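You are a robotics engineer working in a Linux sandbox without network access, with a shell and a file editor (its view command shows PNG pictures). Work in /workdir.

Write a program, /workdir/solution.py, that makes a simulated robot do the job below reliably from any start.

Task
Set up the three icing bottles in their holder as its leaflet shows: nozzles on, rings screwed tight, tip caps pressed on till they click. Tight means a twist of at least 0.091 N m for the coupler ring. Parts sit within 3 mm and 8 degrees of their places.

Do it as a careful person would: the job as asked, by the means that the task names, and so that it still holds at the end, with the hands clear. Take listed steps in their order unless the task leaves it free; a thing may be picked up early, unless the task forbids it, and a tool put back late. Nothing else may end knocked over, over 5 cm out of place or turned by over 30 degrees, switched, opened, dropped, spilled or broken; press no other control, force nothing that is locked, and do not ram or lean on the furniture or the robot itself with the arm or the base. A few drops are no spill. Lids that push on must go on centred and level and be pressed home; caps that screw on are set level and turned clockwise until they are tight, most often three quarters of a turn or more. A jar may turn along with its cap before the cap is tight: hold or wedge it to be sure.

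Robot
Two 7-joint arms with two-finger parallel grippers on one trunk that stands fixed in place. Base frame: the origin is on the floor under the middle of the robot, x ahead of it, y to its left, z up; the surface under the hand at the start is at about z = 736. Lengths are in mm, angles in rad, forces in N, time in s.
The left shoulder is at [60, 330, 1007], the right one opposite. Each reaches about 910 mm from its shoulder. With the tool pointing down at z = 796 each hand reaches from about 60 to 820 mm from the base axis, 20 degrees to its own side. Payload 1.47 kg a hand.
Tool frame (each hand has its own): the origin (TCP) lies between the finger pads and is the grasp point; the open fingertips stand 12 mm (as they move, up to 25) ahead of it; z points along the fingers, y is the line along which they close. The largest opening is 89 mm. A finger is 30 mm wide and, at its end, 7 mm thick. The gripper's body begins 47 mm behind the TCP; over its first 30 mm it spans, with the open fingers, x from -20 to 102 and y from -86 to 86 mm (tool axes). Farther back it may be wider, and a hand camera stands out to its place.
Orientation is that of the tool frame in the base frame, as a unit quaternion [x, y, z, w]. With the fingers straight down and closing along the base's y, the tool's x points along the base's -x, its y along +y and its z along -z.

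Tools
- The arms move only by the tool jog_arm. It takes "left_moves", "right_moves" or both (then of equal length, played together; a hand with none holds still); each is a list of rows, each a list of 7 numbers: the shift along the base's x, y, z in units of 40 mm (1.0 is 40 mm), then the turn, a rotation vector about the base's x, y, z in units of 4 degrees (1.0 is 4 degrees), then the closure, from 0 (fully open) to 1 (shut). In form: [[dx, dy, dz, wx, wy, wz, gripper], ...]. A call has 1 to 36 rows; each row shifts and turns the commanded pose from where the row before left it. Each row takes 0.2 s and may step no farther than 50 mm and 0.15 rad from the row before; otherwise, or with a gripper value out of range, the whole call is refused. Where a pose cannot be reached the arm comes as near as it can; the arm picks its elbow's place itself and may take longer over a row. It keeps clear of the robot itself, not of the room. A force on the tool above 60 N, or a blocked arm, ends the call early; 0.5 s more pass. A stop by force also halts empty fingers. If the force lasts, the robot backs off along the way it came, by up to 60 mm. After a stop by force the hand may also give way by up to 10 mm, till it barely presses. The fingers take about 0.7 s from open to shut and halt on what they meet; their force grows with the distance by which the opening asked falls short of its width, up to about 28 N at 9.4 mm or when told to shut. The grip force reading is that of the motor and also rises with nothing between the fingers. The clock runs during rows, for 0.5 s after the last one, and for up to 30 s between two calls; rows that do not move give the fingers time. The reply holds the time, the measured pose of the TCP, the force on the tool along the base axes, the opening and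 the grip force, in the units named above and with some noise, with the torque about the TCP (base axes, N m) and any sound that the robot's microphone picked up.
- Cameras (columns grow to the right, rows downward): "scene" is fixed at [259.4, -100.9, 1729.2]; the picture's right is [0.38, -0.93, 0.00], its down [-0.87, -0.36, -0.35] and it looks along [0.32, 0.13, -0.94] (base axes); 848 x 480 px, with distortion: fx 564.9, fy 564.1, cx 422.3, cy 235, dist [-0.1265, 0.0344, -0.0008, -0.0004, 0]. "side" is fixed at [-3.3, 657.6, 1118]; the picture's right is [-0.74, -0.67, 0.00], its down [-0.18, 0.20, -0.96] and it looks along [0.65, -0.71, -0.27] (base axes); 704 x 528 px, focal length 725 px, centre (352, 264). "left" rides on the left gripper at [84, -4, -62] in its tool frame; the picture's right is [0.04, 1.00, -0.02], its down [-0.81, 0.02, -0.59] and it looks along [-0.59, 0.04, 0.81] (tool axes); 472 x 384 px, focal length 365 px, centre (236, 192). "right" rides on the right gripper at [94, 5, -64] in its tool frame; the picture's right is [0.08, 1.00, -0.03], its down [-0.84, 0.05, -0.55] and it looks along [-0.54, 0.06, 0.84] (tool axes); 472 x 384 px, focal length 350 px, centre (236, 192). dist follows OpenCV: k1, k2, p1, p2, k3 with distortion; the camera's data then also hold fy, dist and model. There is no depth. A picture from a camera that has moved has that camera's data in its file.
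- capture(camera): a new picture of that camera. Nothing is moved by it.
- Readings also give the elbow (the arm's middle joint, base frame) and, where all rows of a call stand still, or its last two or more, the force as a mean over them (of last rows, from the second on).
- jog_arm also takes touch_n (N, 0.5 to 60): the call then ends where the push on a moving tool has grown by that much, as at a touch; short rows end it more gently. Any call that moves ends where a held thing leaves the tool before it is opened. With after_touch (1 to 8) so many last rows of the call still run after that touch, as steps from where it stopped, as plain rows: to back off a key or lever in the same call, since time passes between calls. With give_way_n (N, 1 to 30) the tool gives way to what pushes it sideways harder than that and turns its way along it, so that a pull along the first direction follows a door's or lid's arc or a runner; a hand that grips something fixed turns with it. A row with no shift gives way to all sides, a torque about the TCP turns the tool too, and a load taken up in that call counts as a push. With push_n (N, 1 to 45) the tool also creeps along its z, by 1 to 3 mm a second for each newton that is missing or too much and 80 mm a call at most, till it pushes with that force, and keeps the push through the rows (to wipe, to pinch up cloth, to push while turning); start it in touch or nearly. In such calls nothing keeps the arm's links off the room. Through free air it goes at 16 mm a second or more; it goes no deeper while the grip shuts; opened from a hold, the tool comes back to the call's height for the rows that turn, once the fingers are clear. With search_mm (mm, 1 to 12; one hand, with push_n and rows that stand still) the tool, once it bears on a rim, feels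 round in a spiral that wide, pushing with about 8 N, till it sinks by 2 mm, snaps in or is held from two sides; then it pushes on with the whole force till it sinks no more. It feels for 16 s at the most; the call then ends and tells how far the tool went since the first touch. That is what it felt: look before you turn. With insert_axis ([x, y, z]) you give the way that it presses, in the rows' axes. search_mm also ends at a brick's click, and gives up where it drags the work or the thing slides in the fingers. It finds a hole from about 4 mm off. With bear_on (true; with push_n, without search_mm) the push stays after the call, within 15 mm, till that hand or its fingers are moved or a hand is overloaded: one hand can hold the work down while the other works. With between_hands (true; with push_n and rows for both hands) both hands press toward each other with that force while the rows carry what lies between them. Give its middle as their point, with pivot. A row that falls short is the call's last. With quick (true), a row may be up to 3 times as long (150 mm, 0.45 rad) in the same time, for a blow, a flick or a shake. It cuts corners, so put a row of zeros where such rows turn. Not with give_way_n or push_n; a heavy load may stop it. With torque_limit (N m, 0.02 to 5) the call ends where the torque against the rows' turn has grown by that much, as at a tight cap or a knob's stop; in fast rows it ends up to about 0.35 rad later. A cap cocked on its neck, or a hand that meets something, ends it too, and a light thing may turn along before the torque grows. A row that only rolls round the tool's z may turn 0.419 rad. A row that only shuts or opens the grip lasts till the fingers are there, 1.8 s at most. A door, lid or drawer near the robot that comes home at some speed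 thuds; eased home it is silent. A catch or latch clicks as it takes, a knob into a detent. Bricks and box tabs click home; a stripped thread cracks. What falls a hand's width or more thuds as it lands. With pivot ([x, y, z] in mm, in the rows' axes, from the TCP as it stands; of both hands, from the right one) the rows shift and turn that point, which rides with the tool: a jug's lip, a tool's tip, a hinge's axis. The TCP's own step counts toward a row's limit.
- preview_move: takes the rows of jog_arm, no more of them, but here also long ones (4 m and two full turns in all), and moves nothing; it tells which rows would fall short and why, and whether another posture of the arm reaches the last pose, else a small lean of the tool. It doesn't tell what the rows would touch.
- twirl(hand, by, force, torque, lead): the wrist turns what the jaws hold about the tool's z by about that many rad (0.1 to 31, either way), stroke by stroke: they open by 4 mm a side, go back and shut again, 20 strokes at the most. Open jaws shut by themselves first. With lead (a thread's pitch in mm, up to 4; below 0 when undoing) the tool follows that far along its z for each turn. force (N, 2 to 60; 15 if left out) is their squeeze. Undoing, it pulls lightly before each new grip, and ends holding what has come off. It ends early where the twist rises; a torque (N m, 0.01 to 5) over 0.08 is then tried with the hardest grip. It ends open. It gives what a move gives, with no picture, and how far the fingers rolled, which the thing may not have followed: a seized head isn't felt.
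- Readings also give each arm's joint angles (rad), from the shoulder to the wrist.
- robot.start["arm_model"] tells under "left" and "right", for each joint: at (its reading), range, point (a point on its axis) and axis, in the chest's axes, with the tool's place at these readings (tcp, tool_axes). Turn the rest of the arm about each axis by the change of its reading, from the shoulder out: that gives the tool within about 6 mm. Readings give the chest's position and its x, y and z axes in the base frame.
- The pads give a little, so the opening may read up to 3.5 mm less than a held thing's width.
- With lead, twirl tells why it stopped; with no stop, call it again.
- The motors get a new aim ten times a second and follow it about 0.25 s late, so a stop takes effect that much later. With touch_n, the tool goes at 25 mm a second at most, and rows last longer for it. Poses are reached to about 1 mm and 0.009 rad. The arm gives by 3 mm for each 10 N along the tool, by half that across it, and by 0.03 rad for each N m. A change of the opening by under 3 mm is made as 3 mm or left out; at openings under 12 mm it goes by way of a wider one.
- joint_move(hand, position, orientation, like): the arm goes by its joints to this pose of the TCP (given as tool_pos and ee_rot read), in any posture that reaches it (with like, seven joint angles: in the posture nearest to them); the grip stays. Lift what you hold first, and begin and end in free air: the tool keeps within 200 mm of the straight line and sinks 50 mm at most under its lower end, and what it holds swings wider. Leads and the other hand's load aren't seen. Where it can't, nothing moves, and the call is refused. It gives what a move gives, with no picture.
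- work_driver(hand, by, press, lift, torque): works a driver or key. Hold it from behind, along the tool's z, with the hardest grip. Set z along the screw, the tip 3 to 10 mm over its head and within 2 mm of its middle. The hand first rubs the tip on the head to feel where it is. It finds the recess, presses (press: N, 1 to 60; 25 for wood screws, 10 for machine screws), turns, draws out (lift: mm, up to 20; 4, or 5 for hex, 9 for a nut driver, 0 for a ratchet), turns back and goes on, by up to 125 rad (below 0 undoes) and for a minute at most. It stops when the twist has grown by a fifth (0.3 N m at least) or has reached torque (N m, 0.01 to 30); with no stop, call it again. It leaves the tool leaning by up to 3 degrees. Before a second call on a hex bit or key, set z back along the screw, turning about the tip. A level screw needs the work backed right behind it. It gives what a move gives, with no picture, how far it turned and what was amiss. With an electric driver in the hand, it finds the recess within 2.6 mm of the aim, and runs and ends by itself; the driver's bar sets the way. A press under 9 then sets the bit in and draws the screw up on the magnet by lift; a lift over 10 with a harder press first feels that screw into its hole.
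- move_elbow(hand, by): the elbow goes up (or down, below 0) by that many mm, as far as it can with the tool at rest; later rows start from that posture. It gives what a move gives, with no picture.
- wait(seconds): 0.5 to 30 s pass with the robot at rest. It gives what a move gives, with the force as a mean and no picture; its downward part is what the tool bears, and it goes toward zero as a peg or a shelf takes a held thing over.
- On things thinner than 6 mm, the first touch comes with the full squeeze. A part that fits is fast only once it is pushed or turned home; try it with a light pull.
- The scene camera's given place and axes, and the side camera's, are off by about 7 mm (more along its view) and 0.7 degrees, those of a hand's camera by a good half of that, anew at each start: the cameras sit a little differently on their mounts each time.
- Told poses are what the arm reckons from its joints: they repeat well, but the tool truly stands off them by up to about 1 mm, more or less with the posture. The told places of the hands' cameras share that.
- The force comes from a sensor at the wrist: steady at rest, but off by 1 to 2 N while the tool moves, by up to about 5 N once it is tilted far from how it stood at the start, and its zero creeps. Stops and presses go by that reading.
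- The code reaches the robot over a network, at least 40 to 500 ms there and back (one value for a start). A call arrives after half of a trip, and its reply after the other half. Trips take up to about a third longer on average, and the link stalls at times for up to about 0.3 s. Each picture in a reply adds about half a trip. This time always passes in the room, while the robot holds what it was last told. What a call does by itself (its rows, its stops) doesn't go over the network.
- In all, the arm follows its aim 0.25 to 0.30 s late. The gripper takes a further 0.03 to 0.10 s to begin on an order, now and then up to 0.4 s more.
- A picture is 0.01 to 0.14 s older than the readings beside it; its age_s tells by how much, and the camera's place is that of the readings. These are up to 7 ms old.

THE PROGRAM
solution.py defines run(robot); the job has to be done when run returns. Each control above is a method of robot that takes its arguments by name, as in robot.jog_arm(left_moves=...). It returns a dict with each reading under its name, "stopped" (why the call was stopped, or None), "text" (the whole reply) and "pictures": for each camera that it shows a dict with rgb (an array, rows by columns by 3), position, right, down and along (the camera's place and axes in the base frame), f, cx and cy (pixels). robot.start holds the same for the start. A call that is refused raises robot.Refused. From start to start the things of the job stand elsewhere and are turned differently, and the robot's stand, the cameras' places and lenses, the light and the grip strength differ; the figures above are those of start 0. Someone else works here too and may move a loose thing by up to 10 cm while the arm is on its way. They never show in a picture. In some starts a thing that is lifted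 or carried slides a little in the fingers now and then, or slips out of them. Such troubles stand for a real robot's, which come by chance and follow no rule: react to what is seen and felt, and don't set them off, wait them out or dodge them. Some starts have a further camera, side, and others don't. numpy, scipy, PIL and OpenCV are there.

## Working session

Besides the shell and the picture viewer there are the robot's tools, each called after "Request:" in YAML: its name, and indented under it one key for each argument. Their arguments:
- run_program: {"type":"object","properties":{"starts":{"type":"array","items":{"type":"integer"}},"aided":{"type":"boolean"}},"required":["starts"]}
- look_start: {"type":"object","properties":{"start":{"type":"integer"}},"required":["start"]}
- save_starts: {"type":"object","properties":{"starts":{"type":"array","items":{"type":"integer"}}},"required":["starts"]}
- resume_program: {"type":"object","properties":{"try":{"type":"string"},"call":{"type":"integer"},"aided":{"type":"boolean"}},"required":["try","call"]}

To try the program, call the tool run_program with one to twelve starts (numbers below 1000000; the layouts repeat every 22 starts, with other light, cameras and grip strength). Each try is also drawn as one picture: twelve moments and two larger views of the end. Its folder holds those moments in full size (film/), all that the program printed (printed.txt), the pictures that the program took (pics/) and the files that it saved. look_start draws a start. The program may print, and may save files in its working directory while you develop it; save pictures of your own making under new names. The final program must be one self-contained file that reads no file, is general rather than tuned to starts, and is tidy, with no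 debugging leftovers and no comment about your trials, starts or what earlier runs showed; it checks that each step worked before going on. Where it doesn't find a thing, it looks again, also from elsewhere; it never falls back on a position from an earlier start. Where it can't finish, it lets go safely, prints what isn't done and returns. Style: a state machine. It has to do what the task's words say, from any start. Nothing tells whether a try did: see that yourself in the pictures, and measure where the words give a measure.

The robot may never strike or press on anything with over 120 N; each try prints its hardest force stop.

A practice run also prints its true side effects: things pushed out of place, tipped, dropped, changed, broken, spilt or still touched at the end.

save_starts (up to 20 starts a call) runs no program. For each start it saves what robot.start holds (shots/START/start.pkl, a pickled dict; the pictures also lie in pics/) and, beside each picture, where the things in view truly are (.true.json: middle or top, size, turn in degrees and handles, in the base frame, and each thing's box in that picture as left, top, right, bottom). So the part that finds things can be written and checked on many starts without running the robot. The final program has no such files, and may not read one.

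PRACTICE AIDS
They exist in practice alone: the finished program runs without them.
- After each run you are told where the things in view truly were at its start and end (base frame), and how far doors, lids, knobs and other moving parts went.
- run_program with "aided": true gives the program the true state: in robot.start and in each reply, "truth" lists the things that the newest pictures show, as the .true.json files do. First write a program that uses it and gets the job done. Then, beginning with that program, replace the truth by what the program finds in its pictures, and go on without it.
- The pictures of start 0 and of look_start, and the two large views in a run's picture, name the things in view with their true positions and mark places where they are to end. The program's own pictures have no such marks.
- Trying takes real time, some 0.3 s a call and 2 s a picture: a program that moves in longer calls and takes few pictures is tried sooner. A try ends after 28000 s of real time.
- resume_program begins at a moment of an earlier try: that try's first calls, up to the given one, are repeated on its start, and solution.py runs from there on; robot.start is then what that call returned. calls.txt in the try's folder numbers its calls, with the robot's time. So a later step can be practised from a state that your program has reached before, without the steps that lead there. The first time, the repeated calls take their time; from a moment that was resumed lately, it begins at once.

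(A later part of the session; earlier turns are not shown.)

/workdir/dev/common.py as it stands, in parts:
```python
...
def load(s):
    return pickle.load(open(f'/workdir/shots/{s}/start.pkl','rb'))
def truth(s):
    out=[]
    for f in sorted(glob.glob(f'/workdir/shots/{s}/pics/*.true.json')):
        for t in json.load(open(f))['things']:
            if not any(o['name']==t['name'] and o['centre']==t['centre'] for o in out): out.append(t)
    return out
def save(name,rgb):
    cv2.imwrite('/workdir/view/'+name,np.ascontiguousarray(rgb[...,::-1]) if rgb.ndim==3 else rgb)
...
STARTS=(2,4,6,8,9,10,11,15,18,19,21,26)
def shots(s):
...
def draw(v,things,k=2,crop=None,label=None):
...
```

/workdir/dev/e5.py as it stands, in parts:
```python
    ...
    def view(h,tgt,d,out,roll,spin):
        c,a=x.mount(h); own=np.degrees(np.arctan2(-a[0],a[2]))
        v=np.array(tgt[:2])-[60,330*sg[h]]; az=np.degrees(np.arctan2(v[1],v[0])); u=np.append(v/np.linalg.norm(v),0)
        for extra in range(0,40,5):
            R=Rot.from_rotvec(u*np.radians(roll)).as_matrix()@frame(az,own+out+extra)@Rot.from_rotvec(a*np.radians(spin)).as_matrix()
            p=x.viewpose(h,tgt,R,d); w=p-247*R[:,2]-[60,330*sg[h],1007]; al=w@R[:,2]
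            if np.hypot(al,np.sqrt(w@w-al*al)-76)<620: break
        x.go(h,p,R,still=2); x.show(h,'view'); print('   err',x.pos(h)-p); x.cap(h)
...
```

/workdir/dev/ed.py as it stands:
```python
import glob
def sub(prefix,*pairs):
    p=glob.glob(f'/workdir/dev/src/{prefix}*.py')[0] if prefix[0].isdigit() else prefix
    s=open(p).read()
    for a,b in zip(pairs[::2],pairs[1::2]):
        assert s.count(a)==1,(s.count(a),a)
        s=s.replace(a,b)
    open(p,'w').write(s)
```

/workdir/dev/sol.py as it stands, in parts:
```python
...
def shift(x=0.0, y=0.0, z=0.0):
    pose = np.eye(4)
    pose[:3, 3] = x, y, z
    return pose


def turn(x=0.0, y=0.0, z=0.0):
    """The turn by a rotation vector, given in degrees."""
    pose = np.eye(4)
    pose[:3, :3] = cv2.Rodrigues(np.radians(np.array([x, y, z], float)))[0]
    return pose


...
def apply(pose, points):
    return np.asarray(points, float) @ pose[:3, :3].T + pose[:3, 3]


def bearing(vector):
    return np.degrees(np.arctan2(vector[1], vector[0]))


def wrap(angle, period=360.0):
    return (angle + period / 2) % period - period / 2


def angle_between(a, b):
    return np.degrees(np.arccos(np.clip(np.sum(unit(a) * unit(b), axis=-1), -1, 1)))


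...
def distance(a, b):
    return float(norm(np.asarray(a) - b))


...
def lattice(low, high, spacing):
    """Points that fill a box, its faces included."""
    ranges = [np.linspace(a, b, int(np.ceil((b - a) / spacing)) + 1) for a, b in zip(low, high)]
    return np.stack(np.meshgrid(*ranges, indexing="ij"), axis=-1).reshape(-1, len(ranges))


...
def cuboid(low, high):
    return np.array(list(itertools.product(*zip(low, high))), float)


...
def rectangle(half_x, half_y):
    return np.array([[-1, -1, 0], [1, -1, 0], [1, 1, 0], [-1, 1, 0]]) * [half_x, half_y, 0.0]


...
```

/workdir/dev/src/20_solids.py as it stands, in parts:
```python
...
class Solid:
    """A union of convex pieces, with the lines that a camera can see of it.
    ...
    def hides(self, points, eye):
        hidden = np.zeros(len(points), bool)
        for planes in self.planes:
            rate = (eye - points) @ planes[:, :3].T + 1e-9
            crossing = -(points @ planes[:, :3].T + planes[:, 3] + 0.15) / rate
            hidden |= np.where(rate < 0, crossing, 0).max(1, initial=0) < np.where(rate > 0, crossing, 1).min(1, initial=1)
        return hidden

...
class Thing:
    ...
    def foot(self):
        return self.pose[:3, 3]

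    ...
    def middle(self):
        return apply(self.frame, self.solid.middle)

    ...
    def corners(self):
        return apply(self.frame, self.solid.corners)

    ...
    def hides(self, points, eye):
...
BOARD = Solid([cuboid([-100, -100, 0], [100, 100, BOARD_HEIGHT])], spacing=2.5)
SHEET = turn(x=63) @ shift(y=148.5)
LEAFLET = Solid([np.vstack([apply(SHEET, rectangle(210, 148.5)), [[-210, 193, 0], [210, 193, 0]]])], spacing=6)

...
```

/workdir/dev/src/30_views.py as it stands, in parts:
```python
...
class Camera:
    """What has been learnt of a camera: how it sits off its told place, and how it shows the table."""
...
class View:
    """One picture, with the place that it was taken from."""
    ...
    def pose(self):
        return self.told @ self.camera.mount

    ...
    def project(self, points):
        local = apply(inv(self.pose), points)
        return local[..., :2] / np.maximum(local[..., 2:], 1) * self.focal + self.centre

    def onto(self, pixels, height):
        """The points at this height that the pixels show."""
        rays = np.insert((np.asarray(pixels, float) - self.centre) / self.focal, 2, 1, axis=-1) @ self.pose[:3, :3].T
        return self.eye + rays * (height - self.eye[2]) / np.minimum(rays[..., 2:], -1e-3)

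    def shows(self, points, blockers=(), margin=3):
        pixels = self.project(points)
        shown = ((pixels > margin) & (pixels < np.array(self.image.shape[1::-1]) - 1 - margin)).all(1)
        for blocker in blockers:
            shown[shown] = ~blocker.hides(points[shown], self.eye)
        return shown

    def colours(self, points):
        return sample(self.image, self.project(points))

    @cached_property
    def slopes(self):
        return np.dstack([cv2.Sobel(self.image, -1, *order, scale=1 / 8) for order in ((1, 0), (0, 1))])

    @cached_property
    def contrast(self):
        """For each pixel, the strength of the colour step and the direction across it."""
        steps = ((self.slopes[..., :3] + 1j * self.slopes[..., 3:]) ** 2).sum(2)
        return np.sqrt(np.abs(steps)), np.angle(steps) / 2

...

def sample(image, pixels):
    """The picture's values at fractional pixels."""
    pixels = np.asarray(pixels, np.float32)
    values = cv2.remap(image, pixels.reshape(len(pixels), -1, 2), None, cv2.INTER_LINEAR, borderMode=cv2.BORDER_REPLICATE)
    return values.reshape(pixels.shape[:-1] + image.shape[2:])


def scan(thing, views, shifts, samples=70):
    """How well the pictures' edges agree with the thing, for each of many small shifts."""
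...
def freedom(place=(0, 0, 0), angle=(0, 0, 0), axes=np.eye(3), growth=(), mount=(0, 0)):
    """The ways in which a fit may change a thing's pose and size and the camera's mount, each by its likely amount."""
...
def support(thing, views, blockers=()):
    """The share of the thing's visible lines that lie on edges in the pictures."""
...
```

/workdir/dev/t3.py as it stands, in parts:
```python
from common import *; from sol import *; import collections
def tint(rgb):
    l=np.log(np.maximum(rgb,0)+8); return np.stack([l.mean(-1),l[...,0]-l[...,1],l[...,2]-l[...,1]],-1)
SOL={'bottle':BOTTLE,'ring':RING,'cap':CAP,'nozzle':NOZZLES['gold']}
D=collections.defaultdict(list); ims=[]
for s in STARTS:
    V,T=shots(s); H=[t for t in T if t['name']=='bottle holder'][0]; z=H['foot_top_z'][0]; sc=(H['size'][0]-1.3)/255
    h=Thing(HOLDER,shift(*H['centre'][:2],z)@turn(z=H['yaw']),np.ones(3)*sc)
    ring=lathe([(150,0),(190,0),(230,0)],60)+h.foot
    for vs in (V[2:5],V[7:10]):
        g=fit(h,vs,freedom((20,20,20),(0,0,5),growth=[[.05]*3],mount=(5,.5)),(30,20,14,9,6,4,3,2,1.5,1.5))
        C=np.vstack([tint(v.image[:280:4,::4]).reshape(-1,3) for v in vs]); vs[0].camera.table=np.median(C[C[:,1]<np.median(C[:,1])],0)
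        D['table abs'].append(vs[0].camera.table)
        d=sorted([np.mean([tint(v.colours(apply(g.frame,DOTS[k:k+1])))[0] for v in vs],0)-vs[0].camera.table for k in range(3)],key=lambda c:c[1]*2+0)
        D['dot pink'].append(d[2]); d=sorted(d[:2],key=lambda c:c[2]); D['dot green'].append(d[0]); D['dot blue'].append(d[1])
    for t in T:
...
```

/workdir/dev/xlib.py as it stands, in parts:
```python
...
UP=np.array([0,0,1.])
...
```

View /workdir/view/a.png

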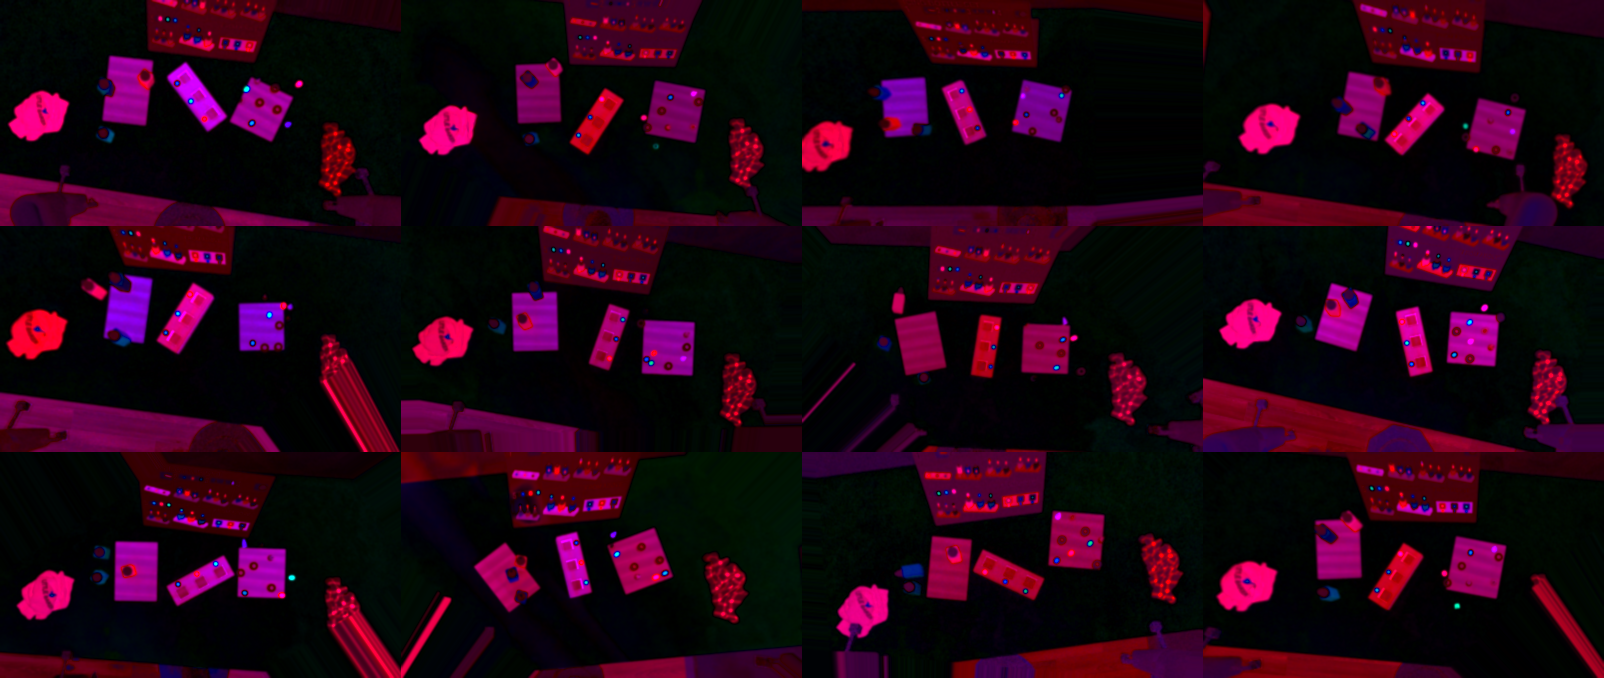

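```bash
cd /workdir/dev && cat > src/25_kinds.py <<'EOF'
# ---------------------------------------------------------------------------------------------
# The parts of the set. Lengths are those of a set of the usual size.
# ---------------------------------------------------------------------------------------------

@dataclass
class Shade:
    """A colour's usual tint against the table's, and how much it varies."""
    mean: tuple
    spread: tuple

    def misfit(self, tints):
        return (((tints - self.mean) / self.spread) ** 2).sum(-1)


TABLE_SHADE = Shade((-0.05, 0.01, 0.0), (0.35, 0.035, 0.04))
WOOD_SHADE = Shade((-0.15, 0.36, -0.27), (0.4, 0.085, 0.12))


@dataclass(eq=False)
class Kind:
    name: str
    solids: dict     # by colour
    shades: dict     # by colour
    tilts: tuple     # the tilts at which it can rest on a flat top
    width: float     # where it is gripped
    band: tuple      # the heights between which it may be gripped
    lowest: float    # how far down the fingers may reach when it is set in its place
    seat: float      # the height of its foot over the bottle's, when it is just set down
    home: float      # the same, when it is fast
    depth: float     # how far it goes over or into what lies below
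    square: bool = False


BOTTLE_KIND = Kind(
    "bottle", dict.fromkeys(("pink", "blue", "green"), BOTTLE),
    {"pink": Shade((-0.1, 0.45, 0.14), (0.3, 0.1, 0.1)), "blue": Shade((-0.05, 0.0, 0.16), (0.3, 0.07, 0.06)),
     "green": Shade((-0.15, -0.04, -0.22), (0.3, 0.07, 0.07))},
    tilts=(0, 90), width=42.6, band=(38, 62), lowest=32, seat=0, home=0, depth=27, square=True)
NOZZLE_KIND = Kind(
    "nozzle", NOZZLES,
    {"gold": Shade((-0.7, 0.45, -0.8), (0.3, 0.16, 0.25)), "black": Shade((-1.2, 0.16, -0.05), (0.25, 0.14, 0.1)),
     "silver": Shade((-0.36, 0.21, -0.11), (0.22, 0.11, 0.1))},
    tilts=(0, 102), width=17.6, band=(2, 9), lowest=1.8, seat=95, home=95, depth=9)
RING_KIND = Kind(
    "ring", {"white": RING}, {"white": Shade((0.05, 0.15, 0.03), (0.3, 0.055, 0.06))},
    tilts=(0, 90, 180), width=31.0, band=(3, 13), lowest=-4, seat=89.6, home=84, depth=38)
CAP_KIND = Kind(
    "cap", dict.fromkeys(("pink", "blue", "green"), CAP),
    {"pink": Shade((-0.42, 0.8, 0.35), (0.35, 0.16, 0.17)), "blue": Shade((-0.55, -0.22, 0.46), (0.35, 0.13, 0.11)),
     "green": Shade((-0.67, -0.47, -0.5), (0.35, 0.16, 0.15))},
    tilts=(0, 90, 180), width=20.4, band=(3, 13), lowest=-9, seat=115, home=113.6, depth=13)


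@dataclass(eq=False)
class Part(Thing):
    kind: Kind = None
    colour: str = ""

    def __str__(self):
        return f"{self.colour} {self.kind.name}"

    @property
    def tilt(self):
        return angle_between(self.axis, UP)

    def resting(self, place, attitude):
        """The part in this attitude, with its middle over the place and its lowest point at the place's height."""
        turned = self.at(attitude)
        return self.at(shift(*(place - np.append(turned.middle[:2], turned.corners[:, 2].min()))) @ attitude)


EOF
cat > src/40_finding.py <<'EOF'
# ---------------------------------------------------------------------------------------------
# Finding things
# ---------------------------------------------------------------------------------------------

def disc(radius):
    return cv2.getStructuringElement(cv2.MORPH_ELLIPSE, (2 * int(radius) + 1,) * 2)


def peaks(points, scores, apart, count, least):
    """The numbers of the best points that lie apart from each other."""
    scores, chosen = scores.copy(), []
    while len(chosen) < count and scores.max(initial=least) > least:
        chosen.append(scores.argmax())
        scores[norm(points[:, :2] - points[chosen[-1], :2], axis=1) < apart] = least
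    return chosen


class TableMap:
    """The scene camera's picture, redrawn on a grid that lies on the table."""
    CELL = 4
    LOW, HIGH = (160, -860), (1080, 860)

    def __init__(self, view, height):
        self.view, self.height = view, height
        self.shape = tuple(np.subtract(self.HIGH, self.LOW) // self.CELL + 1)
        self.points = lattice(self.LOW + (height,), self.HIGH + (height,), self.CELL)
        seen = view.shows(self.points)
        view.camera.table = np.median(tint(view.colours(self.points[seen & (abs(self.points[:, 0] - 600) < 250)])), axis=0)
        tints = cv2.GaussianBlur(view.tints(self.points).reshape(*self.shape, 3), (0, 0), 0.7).reshape(-1, 3)
        self.bare = seen & (norm(tints[:, 1:] - [-0.02, 0], axis=1) < 0.11)
        hull = cv2.convexHull(cv2.findNonZero(self.grid(self.regions(self.opened(self.bare, 12))[0])))
        self.top = seen & (cv2.fillConvexPoly(np.zeros(self.shape, np.uint8), hull, 1).ravel() > 0)
        self.wood = self.top & (WOOD_SHADE.misfit(tints) < 9) & ~self.bare

    def grid(self, mask):
        return mask.reshape(self.shape).astype(np.uint8)

    def depth(self, mask):
        """How far inside the mask each point lies."""
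        return cv2.distanceTransform(self.grid(mask), cv2.DIST_L2, 5).ravel().astype(float) * self.CELL

    def grown(self, mask, by):
        return self.depth(~mask) <= by

    def opened(self, mask, radius):
        return self.grown(self.depth(mask) > radius, radius)

    def regions(self, mask, area=0):
        """The connected regions of at least this area, the largest first."""
        _, labels, stats, _ = cv2.connectedComponentsWithStats(self.grid(mask))
        areas = stats[1:, cv2.CC_STAT_AREA] * self.CELL ** 2
        return [labels.ravel() == k + 1 for k in np.argsort(-areas) if areas[k] >= area]

    def behind(self, things):
        return np.any([thing.hides(self.points, self.view.eye) for thing in things], axis=0)

    def cells(self, points):
        """The numbers of the grid points at which the picture shows these points."""
        eye = self.view.eye
        on_table = eye + (points - eye) * (self.height - eye[2]) / (points[..., 2:] - eye[2])
        index = np.round((on_table[..., :2] - self.LOW) / self.CELL).astype(int)
        return np.ravel_multi_index((index[..., 0], index[..., 1]), self.shape, mode="clip")

    def find_holder(self):
        centres = self.points[(self.depth(~self.opened(self.bare, 12)) > 22) & self.grown(self.wood, 30)]
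        tiles = np.floor(centres[:, :2] / 150) @ [100, 1]
        found = []
        for tile in np.unique(tiles):
            places = self.view.onto(self.view.project(centres[tiles == tile]), self.height + DOTS[0, 2]) - UP * DOTS[0, 2]
            for yaw, size in itertools.product(range(0, 360, 4), (0.94, 1.01)):
                guess = Thing(HOLDER, shift(*places.mean(0)) @ turn(z=yaw), np.full(3, size))
                scores = scan(guess, [self.view], places - guess.foot)
                found.append((scores.max(), guess.at(shift(*places[scores.argmax()]) @ turn(z=yaw))))
        return best_fit(found, [self.view], freedom((9, 9, 0), (0, 0, 4), growth=[[0.04] * 3]), count=10)

    def find_leaflet(self):
        """Looks for a sheet whose lower margin is paper, with bare table in front of it and beside it."""
        rim = self.points[self.top & ~self.bare & self.grown(self.bare, self.CELL)]
        strips = [(lattice([-200, 10, 0], [200, 10, 0], 20), False), (lattice([-200, -14, 0], [200, -14, 0], 20), True)]
        for x, bare in ((-224, True), (-198, False), (198, False), (224, True)):
            strips.append((lattice([x, 10, 0], [x, 60, 0], 12), bare))
        found = []
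        for yaw in range(-130, -49, 2):
            scores = np.prod([(self.bare[self.cells(rim[:, None] + apply(turn(z=yaw) @ SHEET, strip))] == bare).mean(1) + 0.2
                              for strip, bare in strips], axis=0)
            found.append((scores.max(), Thing(LEAFLET, shift(*rim[scores.argmax()]) @ turn(z=yaw))))
        return best_fit(found, [self.view], freedom((9, 9, 0), (0, 0, 3)), count=3, reaches=(9, 6, 4, 2))

    def find_boards(self, known):
        boards = []
        for region in self.regions(self.opened(self.wood & ~self.grown(self.behind(known), 4), 8), 12000):
            centre, sides, yaw = cv2.minAreaRect(self.points[region, :2].astype(np.float32))
            guess = Thing(BOARD, shift(*centre, self.height) @ turn(z=yaw), np.append(np.divide(sides, 200), 1))
            board = fit(guess, [self.view], BOARD_WAYS, (9, 6, 4, 3, 2), known)
            if support(board, [self.view], known) > 0.35:
                boards.append(board)
        return boards


BOARD_WAYS = freedom((6, 6, 0), (0, 0, 3), growth=[[0.04, 0, 0], [0, 0.04, 0]])


def best_fit(guesses, views, ways, count, reaches=(4, 3, 2, 1.5), blockers=()):
    """Fits the best of the (score, thing) guesses. Gives the support of the best result, and that result."""
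    fitted = [fit(thing, views, ways, reaches, blockers) for _, thing in sorted(guesses, key=lambda pair: -pair[0])[:count]]
    return max(((support(thing, views, blockers), thing) for thing in fitted), key=lambda pair: pair[0], default=(0, None))


EOF
python3 - <<'EOF'
from ed import sub
sub('30','''    @cached_property
    def slopes''','''    def tints(self, points):
        return tint(self.colours(points)) - self.camera.table

    @cached_property
    def slopes''','''def sample(image, pixels):
    """The picture's values at fractional pixels."""
    pixels = np.asarray(pixels, np.float32)
    values = cv2.remap(image, pixels.reshape(len(pixels), -1, 2), None, cv2.INTER_LINEAR, borderMode=cv2.BORDER_REPLICATE)
    return values.reshape(pixels.shape[:-1] + image.shape[2:])
''','''def tint(rgb):
    """Brightness, redness and blueness, on a scale on which a colour cast is a plain offset."""
    logs = np.log(np.maximum(rgb, 0) + 8)
    return np.stack([logs.mean(-1), logs[..., 0] - logs[..., 1], logs[..., 2] - logs[..., 1]], axis=-1)


def sample(image, pixels):
    """The picture's values at fractional pixels."""
    count = pixels.size // 2
    rows = np.zeros((count // 256 + 1, 256, 2), np.float32)
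    rows.ravel()[:pixels.size] = pixels.ravel()
    values = cv2.remap(image, rows, None, cv2.INTER_LINEAR, borderMode=cv2.BORDER_REPLICATE)
    return values.reshape(rows.size // 2, -1)[:count].reshape(pixels.shape[:-1] + image.shape[2:])
''')
EOF
cat > t_scene.py <<'EOF'
from common import *; from sol import *; import time,sys
def one(tag,v,T):
    t0=time.time(); m=TableMap(v,736.); sh,h=m.find_holder(); t1=time.time(); sl,l=m.find_leaflet(); t2=time.time(); B=m.find_boards([h,l]); t3=time.time()
    g=lambda n:[t for t in T if n in t['name']]
    H=g('holder'); L=g('leaflet')
    o=f'{tag} H {sh:.2f} '+(f'{np.round(h.foot[:2]-H[0]["centre"][:2])} {wrap(bearing(h.pose[:3,0])-H[0]["yaw"]):.0f} {h.size[0]*255-H[0]["size"][0]:.0f}' if H else '')
    o+=f' L {sl:.2f} '+(f'{np.round(l.middle[:2]-L[0]["centre"][:2])} {wrap(bearing(l.pose[:3,0])-L[0]["yaw"]):.0f}' if L else '')
    if tag[0]=='p':
      for b in B:
        t=min(g('board'),key=lambda t:distance(t['centre'],b.foot)); o+=f' B {support(b,[v]):.2f} {np.round(b.foot[:2]-t["centre"][:2])} {np.round(np.sort(b.size[:2]*200)-t["size"][:2])}'
    print(o,'%.1f %.1f'%(t1-t0,t2-t1))
for s in STARTS:
    V,T=shots(s); one(f'p{s}',V[1],T)
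for s in range(0,40):
    if s not in STARTS: one(f's{s}',View(Camera(),load(s)['pictures']['scene']),truth(s))
EOF
python3 build.py && python3 t_scene.py
```

```text
p2 H 0.86 [11. -4.] -1 1 L 0.07 [-266.  -79.] -7 B 0.79 [15. -3.] [-2. -0.] 2.7 0.2
p4 H 0.85 [11.  6.] 0 0 L 0.17 [-94.  48.] 2 B 0.82 [12.  7.] [-4. -3.] B 0.79 [10.  5.] [-3. -2.] 2.4 0.2
p6 H 0.84 [-13. -13.] 1 -1 L 0.09 [-291. -139.] 10 B 0.64 [-19. -14.] [-4. -2.] 2.5 0.2
p8 H 0.91 [11. -1.] -1 2 L 0.02 [ 185. -458.] 32 B 0.76 [ 8. -3.] [-0. -0.] B 0.61 [14. -2.] [6. 2.] 2.8 0.2
p9 H 0.93 [ 8. -2.] -0 2 L 0.15 [-237.   62.] -0 B 0.72 [ 7. -3.] [-0.  3.] 2.6 0.2
p10 H 0.84 [ 0. -1.] 1 0 L 0.27 [ 68. -18.] 5 B 0.82 [ 2. -3.] [-2. -2.] B 0.82 [-3. -1.] [-2. -1.] 2.5 0.2
p11 H 0.89 [ 9. -4.] 0 -0 L 0.19 [-257.  176.] 13 B 0.58 [28. -5.] [-1. 31.] 1.6 0.2
p15 H 0.83 [12. -3.] 1 6 L 0.14 [-161.    1.] 37 B 0.85 [12.  5.] [3. 5.] B 0.78 [ 16. -10.] [4. 4.] 2.2 0.2
p18 H 0.87 [ -1. -10.] 1 -1 L 0.56 [ -0. -10.] 0 B 0.96 [ -1. -10.] [-3. -3.] B 0.82 [-0. -9.] [-3. -2.] 2.2 0.2
p19 H 0.90 [-1. -8.] 1 3 L 0.61 [ 2. -0.] 2 B 0.85 [  3. -11.] [2. 3.] B 0.66 [-6. -6.] [0. 1.] 2.3 0.2
p21 H 0.84 [ 6. -6.] 1 2 L 0.07 [-149.  -10.] 18 B 0.57 [10. -7.] [4. 1.] B 0.68 [-26.   0.] [ -1. -62.] 2.3 0.2
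p26 H 0.92 [-5. 10.] -0 1 L 0.11 [-127.   27.] 0 B 0.89 [-3. 10.] [-2. -4.] B 0.68 [-6. 12.] [-1. -3.] 2.0 0.2
s0 H 0.83 [ 2. -9.] -1 0 L 0.18  1.8 0.2
s1 H 0.28 [454.  30.] 6 4 L 0.07  2.1 0.1
s3 H 0.87 [  2. -10.] 0 -2 L 0.05  1.5 0.2
s5 H 0.59 [-12. -15.] -0 -2 L 0.09  2.2 0.2
s7 H 0.89 [ 1. -9.] 0 -1 L 0.67  1.7 0.2
s12 H 0.87 [-6. -3.] -0 -1 L 0.10  2.5 0.2
s13 H 0.77 [8. 0.] -0 4 L 0.11  2.2 0.2
s14 H 0.74 [10. 11.] -0 1 L 0.75  2.3 0.2
s16 H 0.85 [-2.  5.] -0 0 L 0.06  1.5 0.3
s17 H 0.70 [-2. -0.] -1 3 L 0.10  1.5 0.1
s20 H 0.83 [-2. -5.] -0 4 L 0.09  1.7 0.2
s22 H 0.85 [-5. 10.] -0 -0 L 0.62  1.8 0.1
s23 H 0.80 [-2.  2.] -1 1 L 0.60  1.7 0.1
s24 H 0.87 [12.  1.] -0 -5 L 0.07  2.1 0.2
s25 H 0.75 [14. -2.] -0 -0 L 0.12  2.6 0.2
s27 H 0.66 [-402. -156.] -92 -16 L 0.49  2.5 0.2
s28 H 0.78 [-2.  5.] 0 3 L 0.13  1.9 0.2
s29 H 0.81 [5. 1.] -1 0 L 0.11  1.5 0.1
s30 H 0.69 [ 8. -1.] 0 -3 L 0.06  1.8 0.2
s31 H 0.86 [7. 7.] -0 1 L 0.16  1.8 0.2
s32 H 0.80 [  0. -20.] -1 7 L 0.20  2.1 0.1
s33 H 0.59 [-1. 10.] -0 -1 L 0.11  1.7 0.2
s34 H 0.89 [-4. -6.] -1 -0 L 0.05  2.0 0.2
s35 H 0.90 [ 7. -9.] 0 6 L 0.12  2.0 0.2
s36 H 0.88 [-6.  3.] -0 -5 L 0.15  2.0 0.2
s37 H 0.72 [-10.  21.] 1 3 L 0.09  1.9 0.2
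s38 H 0.50 [7. 3.] -0 -4 L 0.07 [-224.  -49.] 39 1.6 0.2
s39 H 0.89 [ 7. -6.] -0 3 L 0.10  2.2 0.1
```

```bash
cd /workdir/dev && cat > t4.py <<'EOF'
from common import *; from sol import *
ims=[]
for s in (2,4,6,9,11,21,-27,-1):
    v=shots(s)[0][1] if s>0 else View(Camera(),load(-s)['pictures']['scene'])
    m=TableMap(v,736.); im=np.clip(v.colours(m.points),0,255).astype(np.uint8)
    k=np.stack([m.wood*255,m.bare*160,m.top*120],1).astype(np.uint8)
    ims+= [x.reshape(*m.shape,3)[::-1,::-1] for x in(im,k)]
    print(s,v.camera.table,v.grain)
save('a.png',tile(ims,4))
EOF
python3 t4.py
```

```text
2 [ 4.78 -0.04 -0.05] 1.6625349521636963
4 [ 5.02 -0.03 -0.16] 1.363286018371582
6 [ 4.92  0.01 -0.08] 1.6271194219589233
9 [ 5.16 -0.05 -0.14] 1.8293139934539795
11 [ 4.82 -0.16 -0.15] 1.2441035509109497
21 [ 4.86 -0.21 -0.2 ] 1.8763463497161865
-27 [ 4.87 -0.04 -0.18] 2.23868465423584
-1 [ 4.79 -0.07 -0.05] 2.0867555141448975
```

View /workdir/view/a.png

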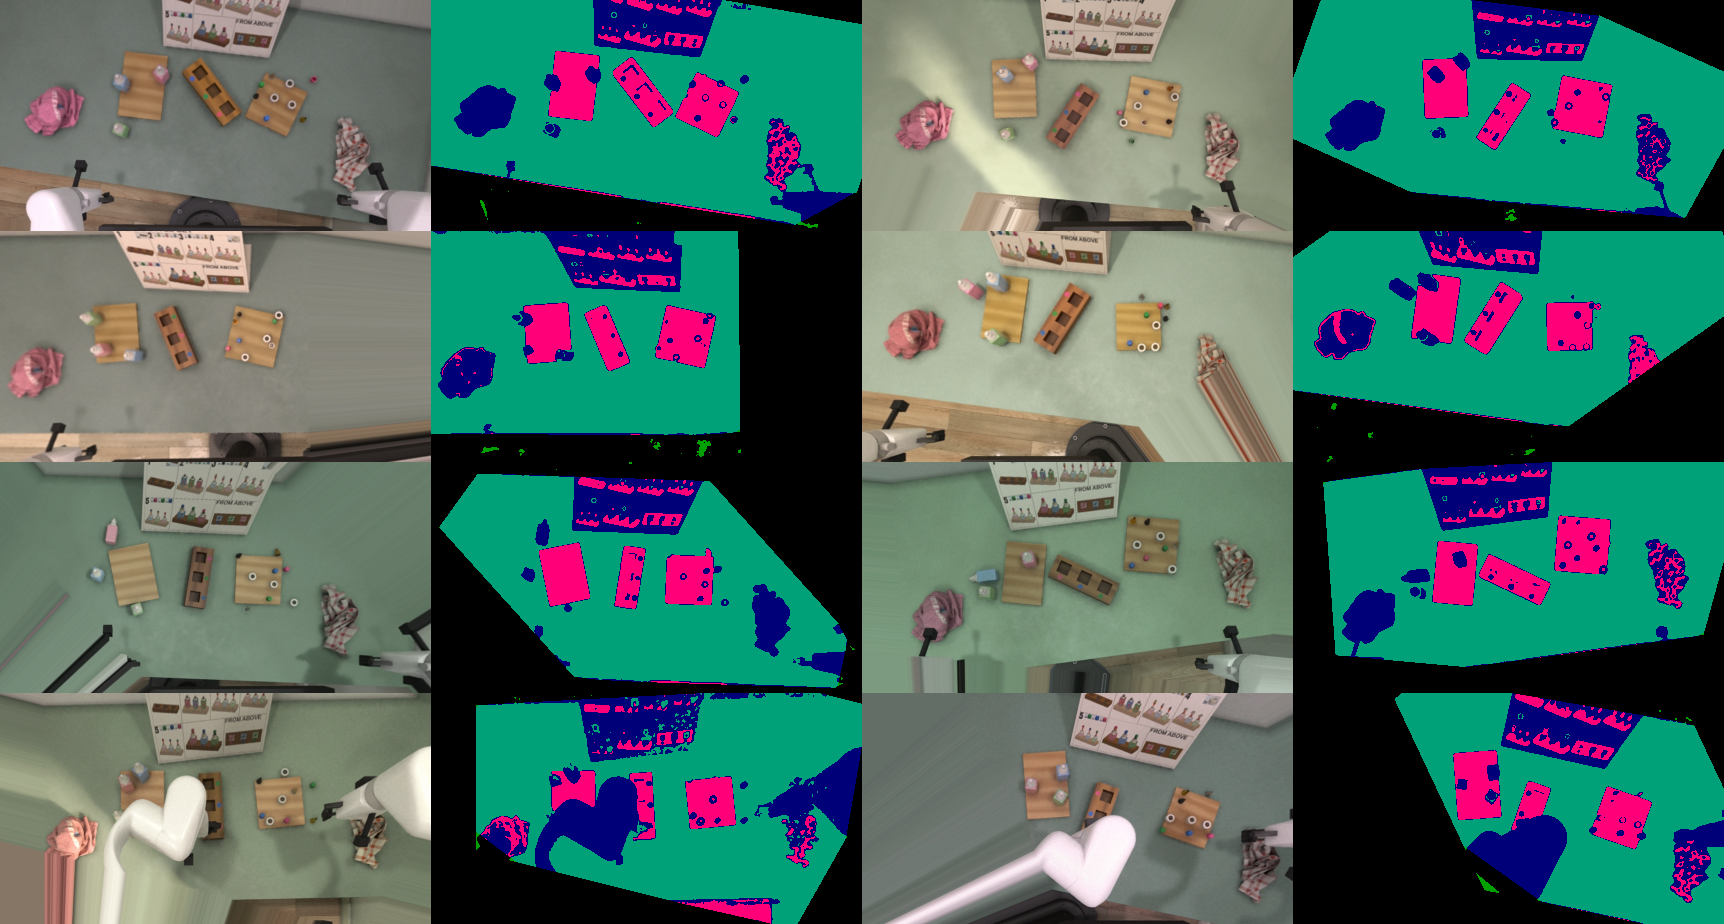

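```bash
cd /workdir/dev && python3 - <<'EOF'
from ed import sub
s=open('src/40_finding.py').read()
a=s.index('    def find_leaflet'); b=s.index('    def find_boards')
s=s[:a]+'''    def find_leaflet(self):
        """Looks for a sheet whose lower edge and sides are less green than the bare table next to them."""
        def step(inside, outside):
            inside, outside = self.cells(inside), self.cells(outside)
            return np.clip((self.redness[inside] - self.redness[outside]) / 0.06, 0, 1) * ~self.wood[inside]

        rim = self.points[self.top & (step(self.points + [8, 0, 0], self.points - [8, 0, 0]) == 1)]
        edges = [(lattice([-200, 0, 0], [200, 0, 0], 20), [0, -13, 0])]
        edges += [(lattice([210 * side, 12, 0], [210 * side, 60, 0], 12), [9 * side, 0, 0]) for side in (-1, 1)]
        found = []
        for yaw in range(-130, -49, 2):
            sheet = turn(z=yaw) @ SHEET
            scores = np.prod([step(*(rim[:, None] + apply(sheet, strip) for strip in (edge - out, edge + out))).mean(1) + 0.2
                              for edge, out in edges], axis=0)
            found += [(scores[k], Thing(LEAFLET, shift(*rim[k]) @ turn(z=yaw))) for k in peaks(rim, scores, 50, 1, 0)]
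        return best_fit(found, [self.view], freedom((9, 9, 0), (0, 0, 3)), count=3, reaches=(9, 6, 4, 2))

'''+s[b:]
s=s.replace('''        self.bare = seen &''','''        self.redness = tints[:, 1]
        self.bare = seen &''')
open('src/40_finding.py','w').write(s)
EOF
python3 build.py && python3 t_scene.py | cut -c1-140
```

```text
p2 H 0.86 [11. -4.] -1 1 L 0.13 [-64.  15.] -22 B 0.79 [15. -3.] [-2. -0.] B 0.68 [ 9. -6.] [-1. -1.] 2.3 0.2
p4 H 0.85 [11.  6.] 0 0 L 0.71 [13.  6.] 1 B 0.83 [12.  7.] [-4. -3.] B 0.79 [10.  5.] [-3. -2.] 2.0 0.2
p6 H 0.84 [-13. -13.] 1 -1 L 0.23 [-14. -14.] 2 B 0.86 [ -8. -11.] [-2. -3.] B 0.64 [-19. -14.] [-4. -2.] 2.0 0.2
p8 H 0.91 [11. -1.] -1 2 L 0.63 [16. -7.] -0 B 0.76 [ 8. -3.] [-0. -0.] B 0.61 [14. -2.] [6. 2.] 2.5 0.2
p9 H 0.93 [ 8. -2.] -0 2 L 0.07 [ 10. -35.] 24 B 0.55 [8. 1.] [-0.  1.] B 0.72 [ 7. -3.] [-0.  3.] 2.3 0.2
p10 H 0.84 [ 0. -1.] 1 0 L 0.82 [3. 1.] 1 B 0.82 [ 2. -3.] [-2. -2.] B 0.82 [-3. -1.] [-2. -1.] 2.2 0.2
p11 H 0.89 [ 9. -4.] 0 -0 L 0.68 [12. -2.] 1 B 0.92 [ 8. -5.] [-3. -4.] B 0.58 [28. -5.] [-1. 31.] 1.5 0.2
p15 H 0.83 [12. -3.] 1 6 L 0.11 [13. 22.] 25 B 0.79 [ 16. -10.] [3. 4.] B 0.85 [12.  5.] [3. 5.] 2.0 0.3
p18 H 0.87 [ -1. -10.] 1 -1 L 0.56 [ -0. -10.] 0 B 0.96 [ -1. -10.] [-3. -3.] B 0.82 [-0. -9.] [-3. -2.] 2.1 0.2
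p19 H 0.90 [-1. -8.] 1 3 L 0.60 [ 2. -0.] 1 B 0.85 [  3. -11.] [2. 3.] B 0.66 [-6. -6.] [0. 1.] 2.3 0.2
p21 H 0.84 [ 6. -6.] 1 2 L 0.59 [10. -2.] 0 B 0.57 [10. -7.] [4. 1.] B 0.75 [ 5. -2.] [-1.  1.] 2.2 0.3
p26 H 0.92 [-5. 10.] -0 1 L 0.61 [-2. 10.] 1 B 0.89 [-3. 10.] [-2. -4.] B 0.68 [-6. 12.] [-2. -3.] 1.9 0.2
s0 H 0.83 [ 2. -9.] -1 0 L 0.69  1.7 0.3
s1 H 0.28 [454.  30.] 6 4 L 0.11  2.1 0.2
s3 H 0.87 [  2. -10.] 0 -2 L 0.41  1.5 0.2
s5 H 0.59 [-12. -15.] -0 -2 L 0.54  2.1 0.2
s7 H 0.89 [ 1. -9.] 0 -1 L 0.67  1.7 0.2
s12 H 0.87 [-6. -3.] -0 -1 L 0.56  2.4 0.3
s13 H 0.77 [8. 0.] -0 4 L 0.71  2.2 0.3
s14 H 0.74 [10. 11.] -0 1 L 0.50  2.2 0.3
s16 H 0.85 [-2.  5.] -0 0 L 0.59  1.4 0.3
s17 H 0.70 [-2. -0.] -1 3 L 0.22  1.5 0.1
s20 H 0.83 [-2. -5.] -0 4 L 0.69  1.6 0.2
s22 H 0.85 [-5. 10.] -0 -0 L 0.62  1.8 0.3
s23 H 0.80 [-2.  2.] -1 1 L 0.60  1.7 0.2
s24 H 0.87 [12.  1.] -0 -5 L 0.20  2.1 0.3
s25 H 0.75 [14. -2.] -0 -0 L 0.79  2.6 0.3
s27 H 0.66 [-402. -156.] -92 -16 L 0.15  2.5 0.3
s28 H 0.78 [-2.  5.] 0 3 L 0.61  2.1 0.3
s29 H 0.81 [5. 1.] -1 0 L 0.37  1.6 0.2
s30 H 0.69 [ 8. -1.] 0 -3 L 0.50  2.0 0.3
s31 H 0.86 [7. 7.] -0 1 L 0.03  2.0 0.3
s32 H 0.80 [  0. -20.] -1 7 L 0.12  2.2 0.2
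s33 H 0.59 [-1. 10.] -0 -1 L 0.55  1.7 0.2
s34 H 0.89 [-4. -6.] -1 -0 L 0.09  2.0 0.2
s35 H 0.90 [ 7. -9.] 0 6 L 0.78  2.0 0.2
s36 H 0.88 [-6.  3.] -0 -5 L 0.67  2.0 0.2
s37 H 0.72 [-10.  21.] 1 3 L 0.61  1.9 0.2
s38 H 0.50 [7. 3.] -0 -4 L 0.10 [-8. 24.] -15 1.6 0.2
s39 H 0.89 [ 7. -6.] -0 3 L 0.62  2.2 0.2
```

```bash
cd /workdir/dev && cat > t4.py <<'EOF'
from common import *; from sol import *
ims=[]
for s in (2,6,9,15,-31,-34):
    v=shots(s)[0][1] if s>0 else View(Camera(),load(-s)['pictures']['scene'])
    m=TableMap(v,736.); sl,l=m.find_leaflet()
    ims+=[draw(v,[l],1,(l.foot,200)),np.clip(m.redness*1000+100,0,255).astype(np.uint8).reshape(m.shape)[::-1,::-1]]
save('a.png',tile(ims,4))
EOF
python3 t4.py
```

```text
(no output)
```

View /workdir/view/a.png

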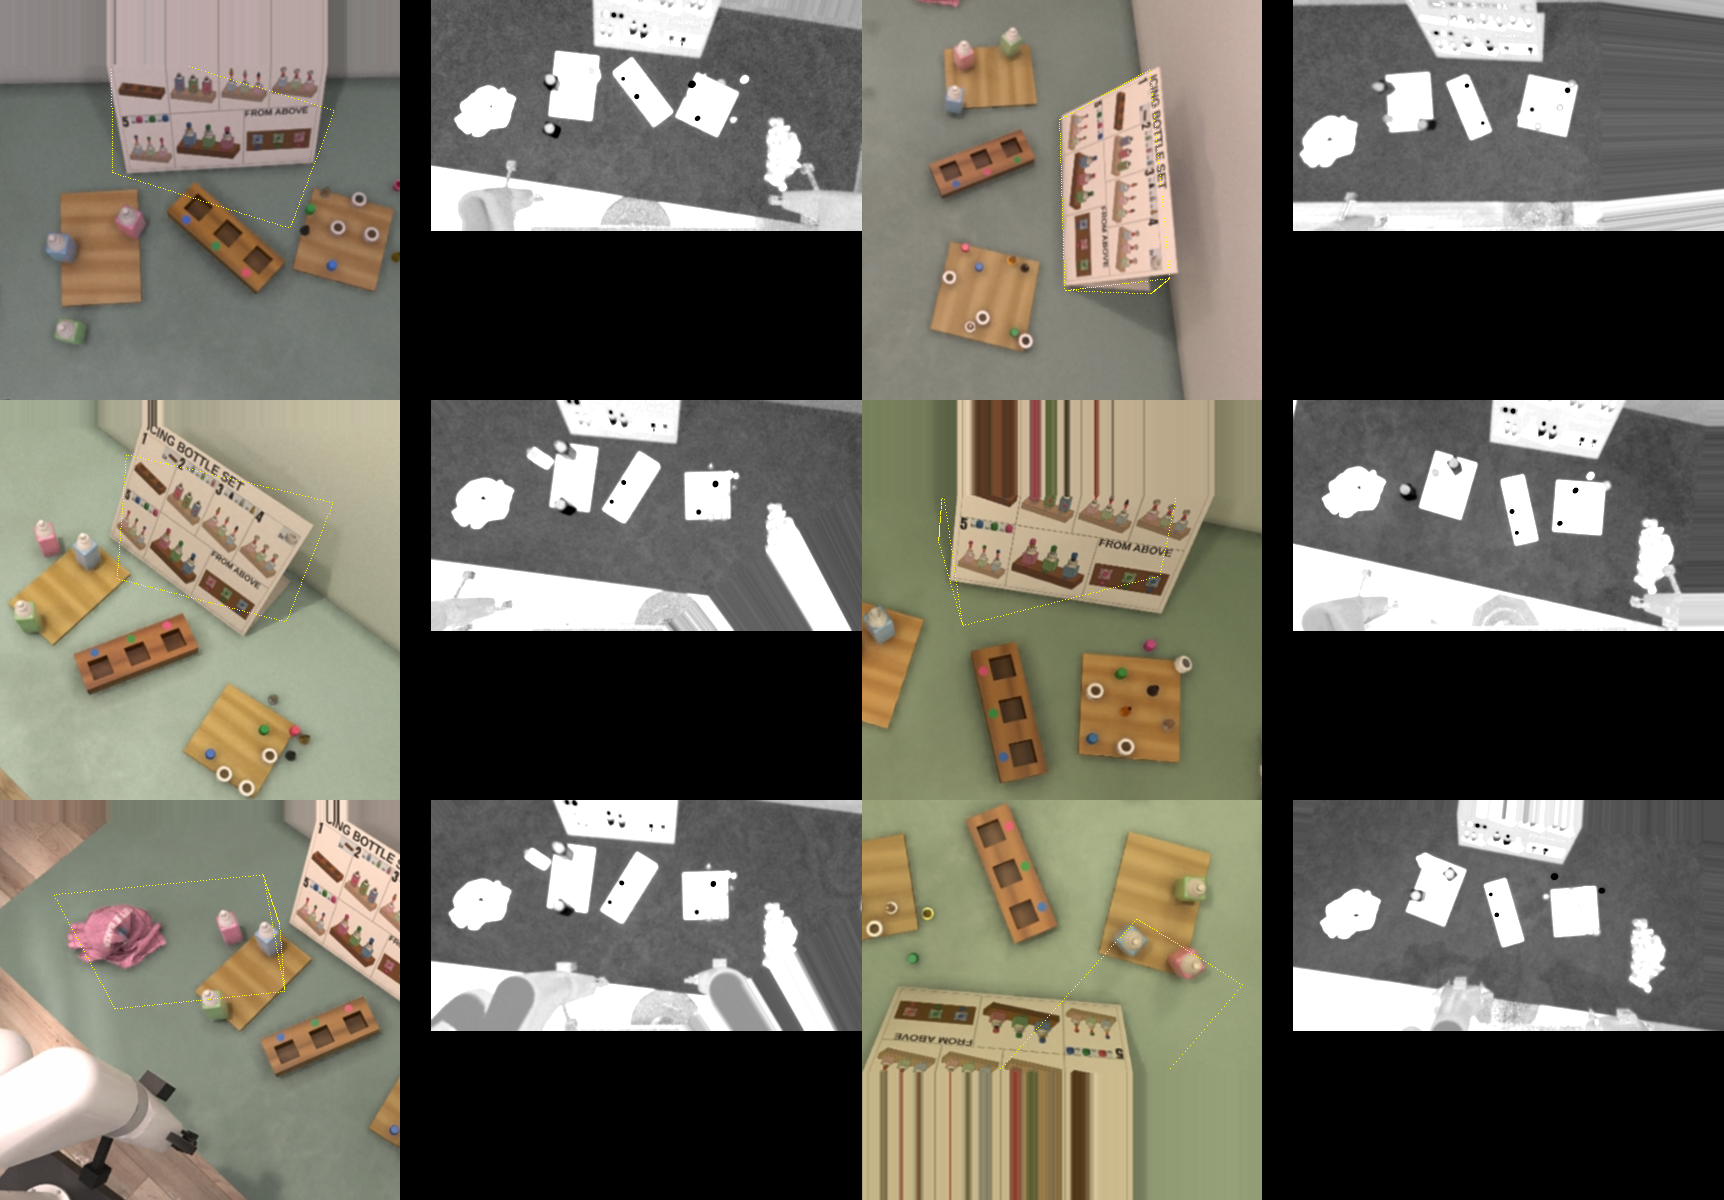

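```bash
cd /workdir/dev && python3 - <<'EOF'
from ed import sub
sub('40','* ~self.wood[inside]','* (self.redness[outside] < 0.08)','lattice([210 * side, 12, 0], [210 * side, 60, 0], 12)','lattice([210 * side, 10, 0], [210 * side, 40, 0], 10)',
'Thing(LEAFLET, shift','Thing(PAPER, shift')
sub('20','LEAFLET = Solid','PAPER = Solid([apply(SHEET, cuboid([-210, -148.5, -0.5], [210, 148.5, 0]))], spacing=6)\nLEAFLET = Solid')
sub('t_scene.py','[h,l]','[h,replace(l,solid=LEAFLET)]')
EOF
python3 build.py && python3 t_scene.py | cut -c1-140 | awk '{ if ($1 ~ /^p/) print; else printf "%s %s | ", $1, $(NF-2) }'
```

```text
p2 H 0.86 [11. -4.] -1 1 L 0.05 [-327.  -54.] -29 B 0.79 [15. -3.] [-2. -0.] 2.2 0.2
p4 H 0.85 [11.  6.] 0 0 L 0.15 [-29.  26.] -13 B 0.83 [12.  7.] [-4. -3.] B 0.79 [10.  5.] [-3. -2.] 2.0 0.2
p6 H 0.84 [-13. -13.] 1 -1 L 0.06 [-340. -163.] 27 B 0.64 [-19. -14.] [-4. -2.] 2.1 0.2
p8 H 0.91 [11. -1.] -1 2 L 0.57 [-28.  -5.] -2 B 0.76 [ 8. -3.] [-0. -0.] B 0.61 [14. -2.] [6. 2.] 2.6 0.2
p9 H 0.93 [ 8. -2.] -0 2 L 0.07 [-325.  120.] -27 B 0.72 [ 7. -3.] [-0.  3.] 2.4 0.2
p10 H 0.84 [ 0. -1.] 1 0 L 0.79 [-26.   5.] 1 B 0.82 [ 2. -3.] [-2. -2.] B 0.82 [-3. -1.] [-2. -1.] 2.3 0.2
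p11 H 0.89 [ 9. -4.] 0 -0 L 0.65 [-17.  -0.] 1 B 0.92 [ 8. -5.] [-3. -4.] B 0.58 [28. -5.] [-1. 31.] 1.6 0.2
p15 H 0.83 [12. -3.] 1 6 L 0.80 [-4.  7.] 1 B 0.79 [ 16. -10.] [3. 4.] B 0.85 [12.  5.] [3. 5.] 2.1 0.2
p18 H 0.87 [ -1. -10.] 1 -1 L 0.43 [-22. -10.] 3 B 0.96 [ -1. -10.] [-3. -3.] B 0.82 [-0. -9.] [-3. -2.] 2.2 0.2
p19 H 0.90 [-1. -8.] 1 3 L 0.43 [-35.  -4.] 3 B 0.85 [  3. -11.] [2. 3.] B 0.66 [-6. -6.] [0. 1.] 2.4 0.2
p21 H 0.84 [ 6. -6.] 1 2 L 0.51 [-19.  -6.] 0 B 0.57 [10. -7.] [4. 1.] B 0.75 [ 5. -2.] [-1.  1.] 2.3 0.2
p26 H 0.92 [-5. 10.] -0 1 L 0.06 [-268.  -30.] 40 B 0.68 [-6. 12.] [-1. -3.] B 0.89 [-3. 10.] [-2. -4.] 2.1 0.2
s0 0.58 | s1 0.26 | s3 0.84 | s5 0.10 | s7 0.57 | s12 0.48 | s13 0.36 | s14 0.71 | s16 0.63 | s17 0.46 | s20 0.65 | s22 0.53 | s23 0.39 | s24 0.75 | s25 0.06 | s27 0.64 | s28 0.05 | s29 0.38 | s30 0.05 | s31 0.07 | s32 0.14 | s33 0.04 | s34 0.83 | s35 0.78 | s36 0.15 | s37 0.44 | s38 -15 | s39 0.25 | 
```

```bash
cd /workdir/dev && python3 - <<'EOF'
from ed import sub
sub('20','SHEET = turn(x=63) @ shift(y=148.5)','SHEET = turn(x=63)','cuboid([-210, -148.5, -0.5], [210, 148.5, 0])','cuboid([-210, 0, -0.5], [210, 297, 0])','apply(SHEET, rectangle(210, 148.5))','PAPER.corners')
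sub('t_scene.py','l.middle','replace(l,solid=LEAFLET).middle')
EOF
python3 build.py && python3 t_scene.py | cut -c1-140 | awk '{ if ($1 ~ /^p/) print; else printf "%s %s | ", $1, $(NF-2) }'
```

```text
p2 H 0.86 [11. -4.] -1 1 L 0.79 [15. -7.] -1 B 0.79 [15. -3.] [-2. -0.] B 0.68 [ 9. -6.] [-1. -1.] 2.6 0.3
p4 H 0.85 [11.  6.] 0 0 L 0.61 [13.  6.] 1 B 0.83 [12.  7.] [-4. -3.] B 0.79 [10.  5.] [-3. -2.] 2.4 0.2
p6 H 0.84 [-13. -13.] 1 -1 L 0.53 [-12.  -5.] 1 B 0.86 [ -8. -11.] [-2. -3.] B 0.64 [-19. -14.] [-4. -2.] 2.4 0.2
p8 H 0.91 [11. -1.] -1 2 L 0.56 [ 0. -8.] -2 B 0.76 [ 8. -3.] [-0. -0.] B 0.61 [14. -2.] [6. 2.] 2.9 0.3
p9 H 0.93 [ 8. -2.] -0 2 L 0.56 [12. -3.] -0 B 0.56 [8. 1.] [-0.  1.] B 0.72 [ 7. -3.] [-0.  3.] 2.7 0.2
p10 H 0.84 [ 0. -1.] 1 0 L 0.79 [3. 2.] 1 B 0.82 [ 2. -3.] [-2. -2.] B 0.82 [-3. -1.] [-2. -1.] 2.6 0.2
p11 H 0.89 [ 9. -4.] 0 -0 L 0.65 [12. -1.] 1 B 0.92 [ 8. -5.] [-3. -4.] B 0.58 [28. -5.] [-1. 31.] 1.8 0.3
p15 H 0.83 [12. -3.] 1 6 L 0.79 [22. -9.] 1 B 0.79 [ 16. -10.] [3. 4.] B 0.85 [12.  5.] [3. 5.] 2.4 0.3
p18 H 0.87 [ -1. -10.] 1 -1 L 0.44 [ -0. -10.] 0 B 0.96 [ -1. -10.] [-3. -3.] B 0.82 [-0. -9.] [-3. -2.] 2.5 0.2
p19 H 0.90 [-1. -8.] 1 3 L 0.49 [ 2. -0.] 1 B 0.85 [  3. -11.] [2. 3.] B 0.66 [-6. -6.] [0. 1.] 2.6 0.3
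p21 H 0.84 [ 6. -6.] 1 2 L 0.50 [10. -2.] 0 B 0.57 [10. -7.] [4. 1.] B 0.75 [ 5. -2.] [-1.  1.] 2.5 0.2
p26 H 0.92 [-5. 10.] -0 1 L 0.49 [-2. 10.] 0 B 0.89 [-3. 10.] [-2. -4.] B 0.68 [-6. 12.] [-2. -3.] 2.2 0.2
s0 0.56 | s1 0.52 | s3 0.84 | s5 0.63 | s7 0.57 | s12 0.54 | s13 0.63 | s14 0.71 | s16 0.66 | s17 0.45 | s20 0.66 | s22 0.53 | s23 0.47 | s24 0.75 | s25 0.72 | s27 0.48 | s28 0.52 | s29 0.58 | s30 0.47 | s31 0.58 | s32 0.50 | s33 0.57 | s34 0.83 | s35 0.78 | s36 0.60 | s37 0.51 | s38 3 | s39 0.51 | 
```

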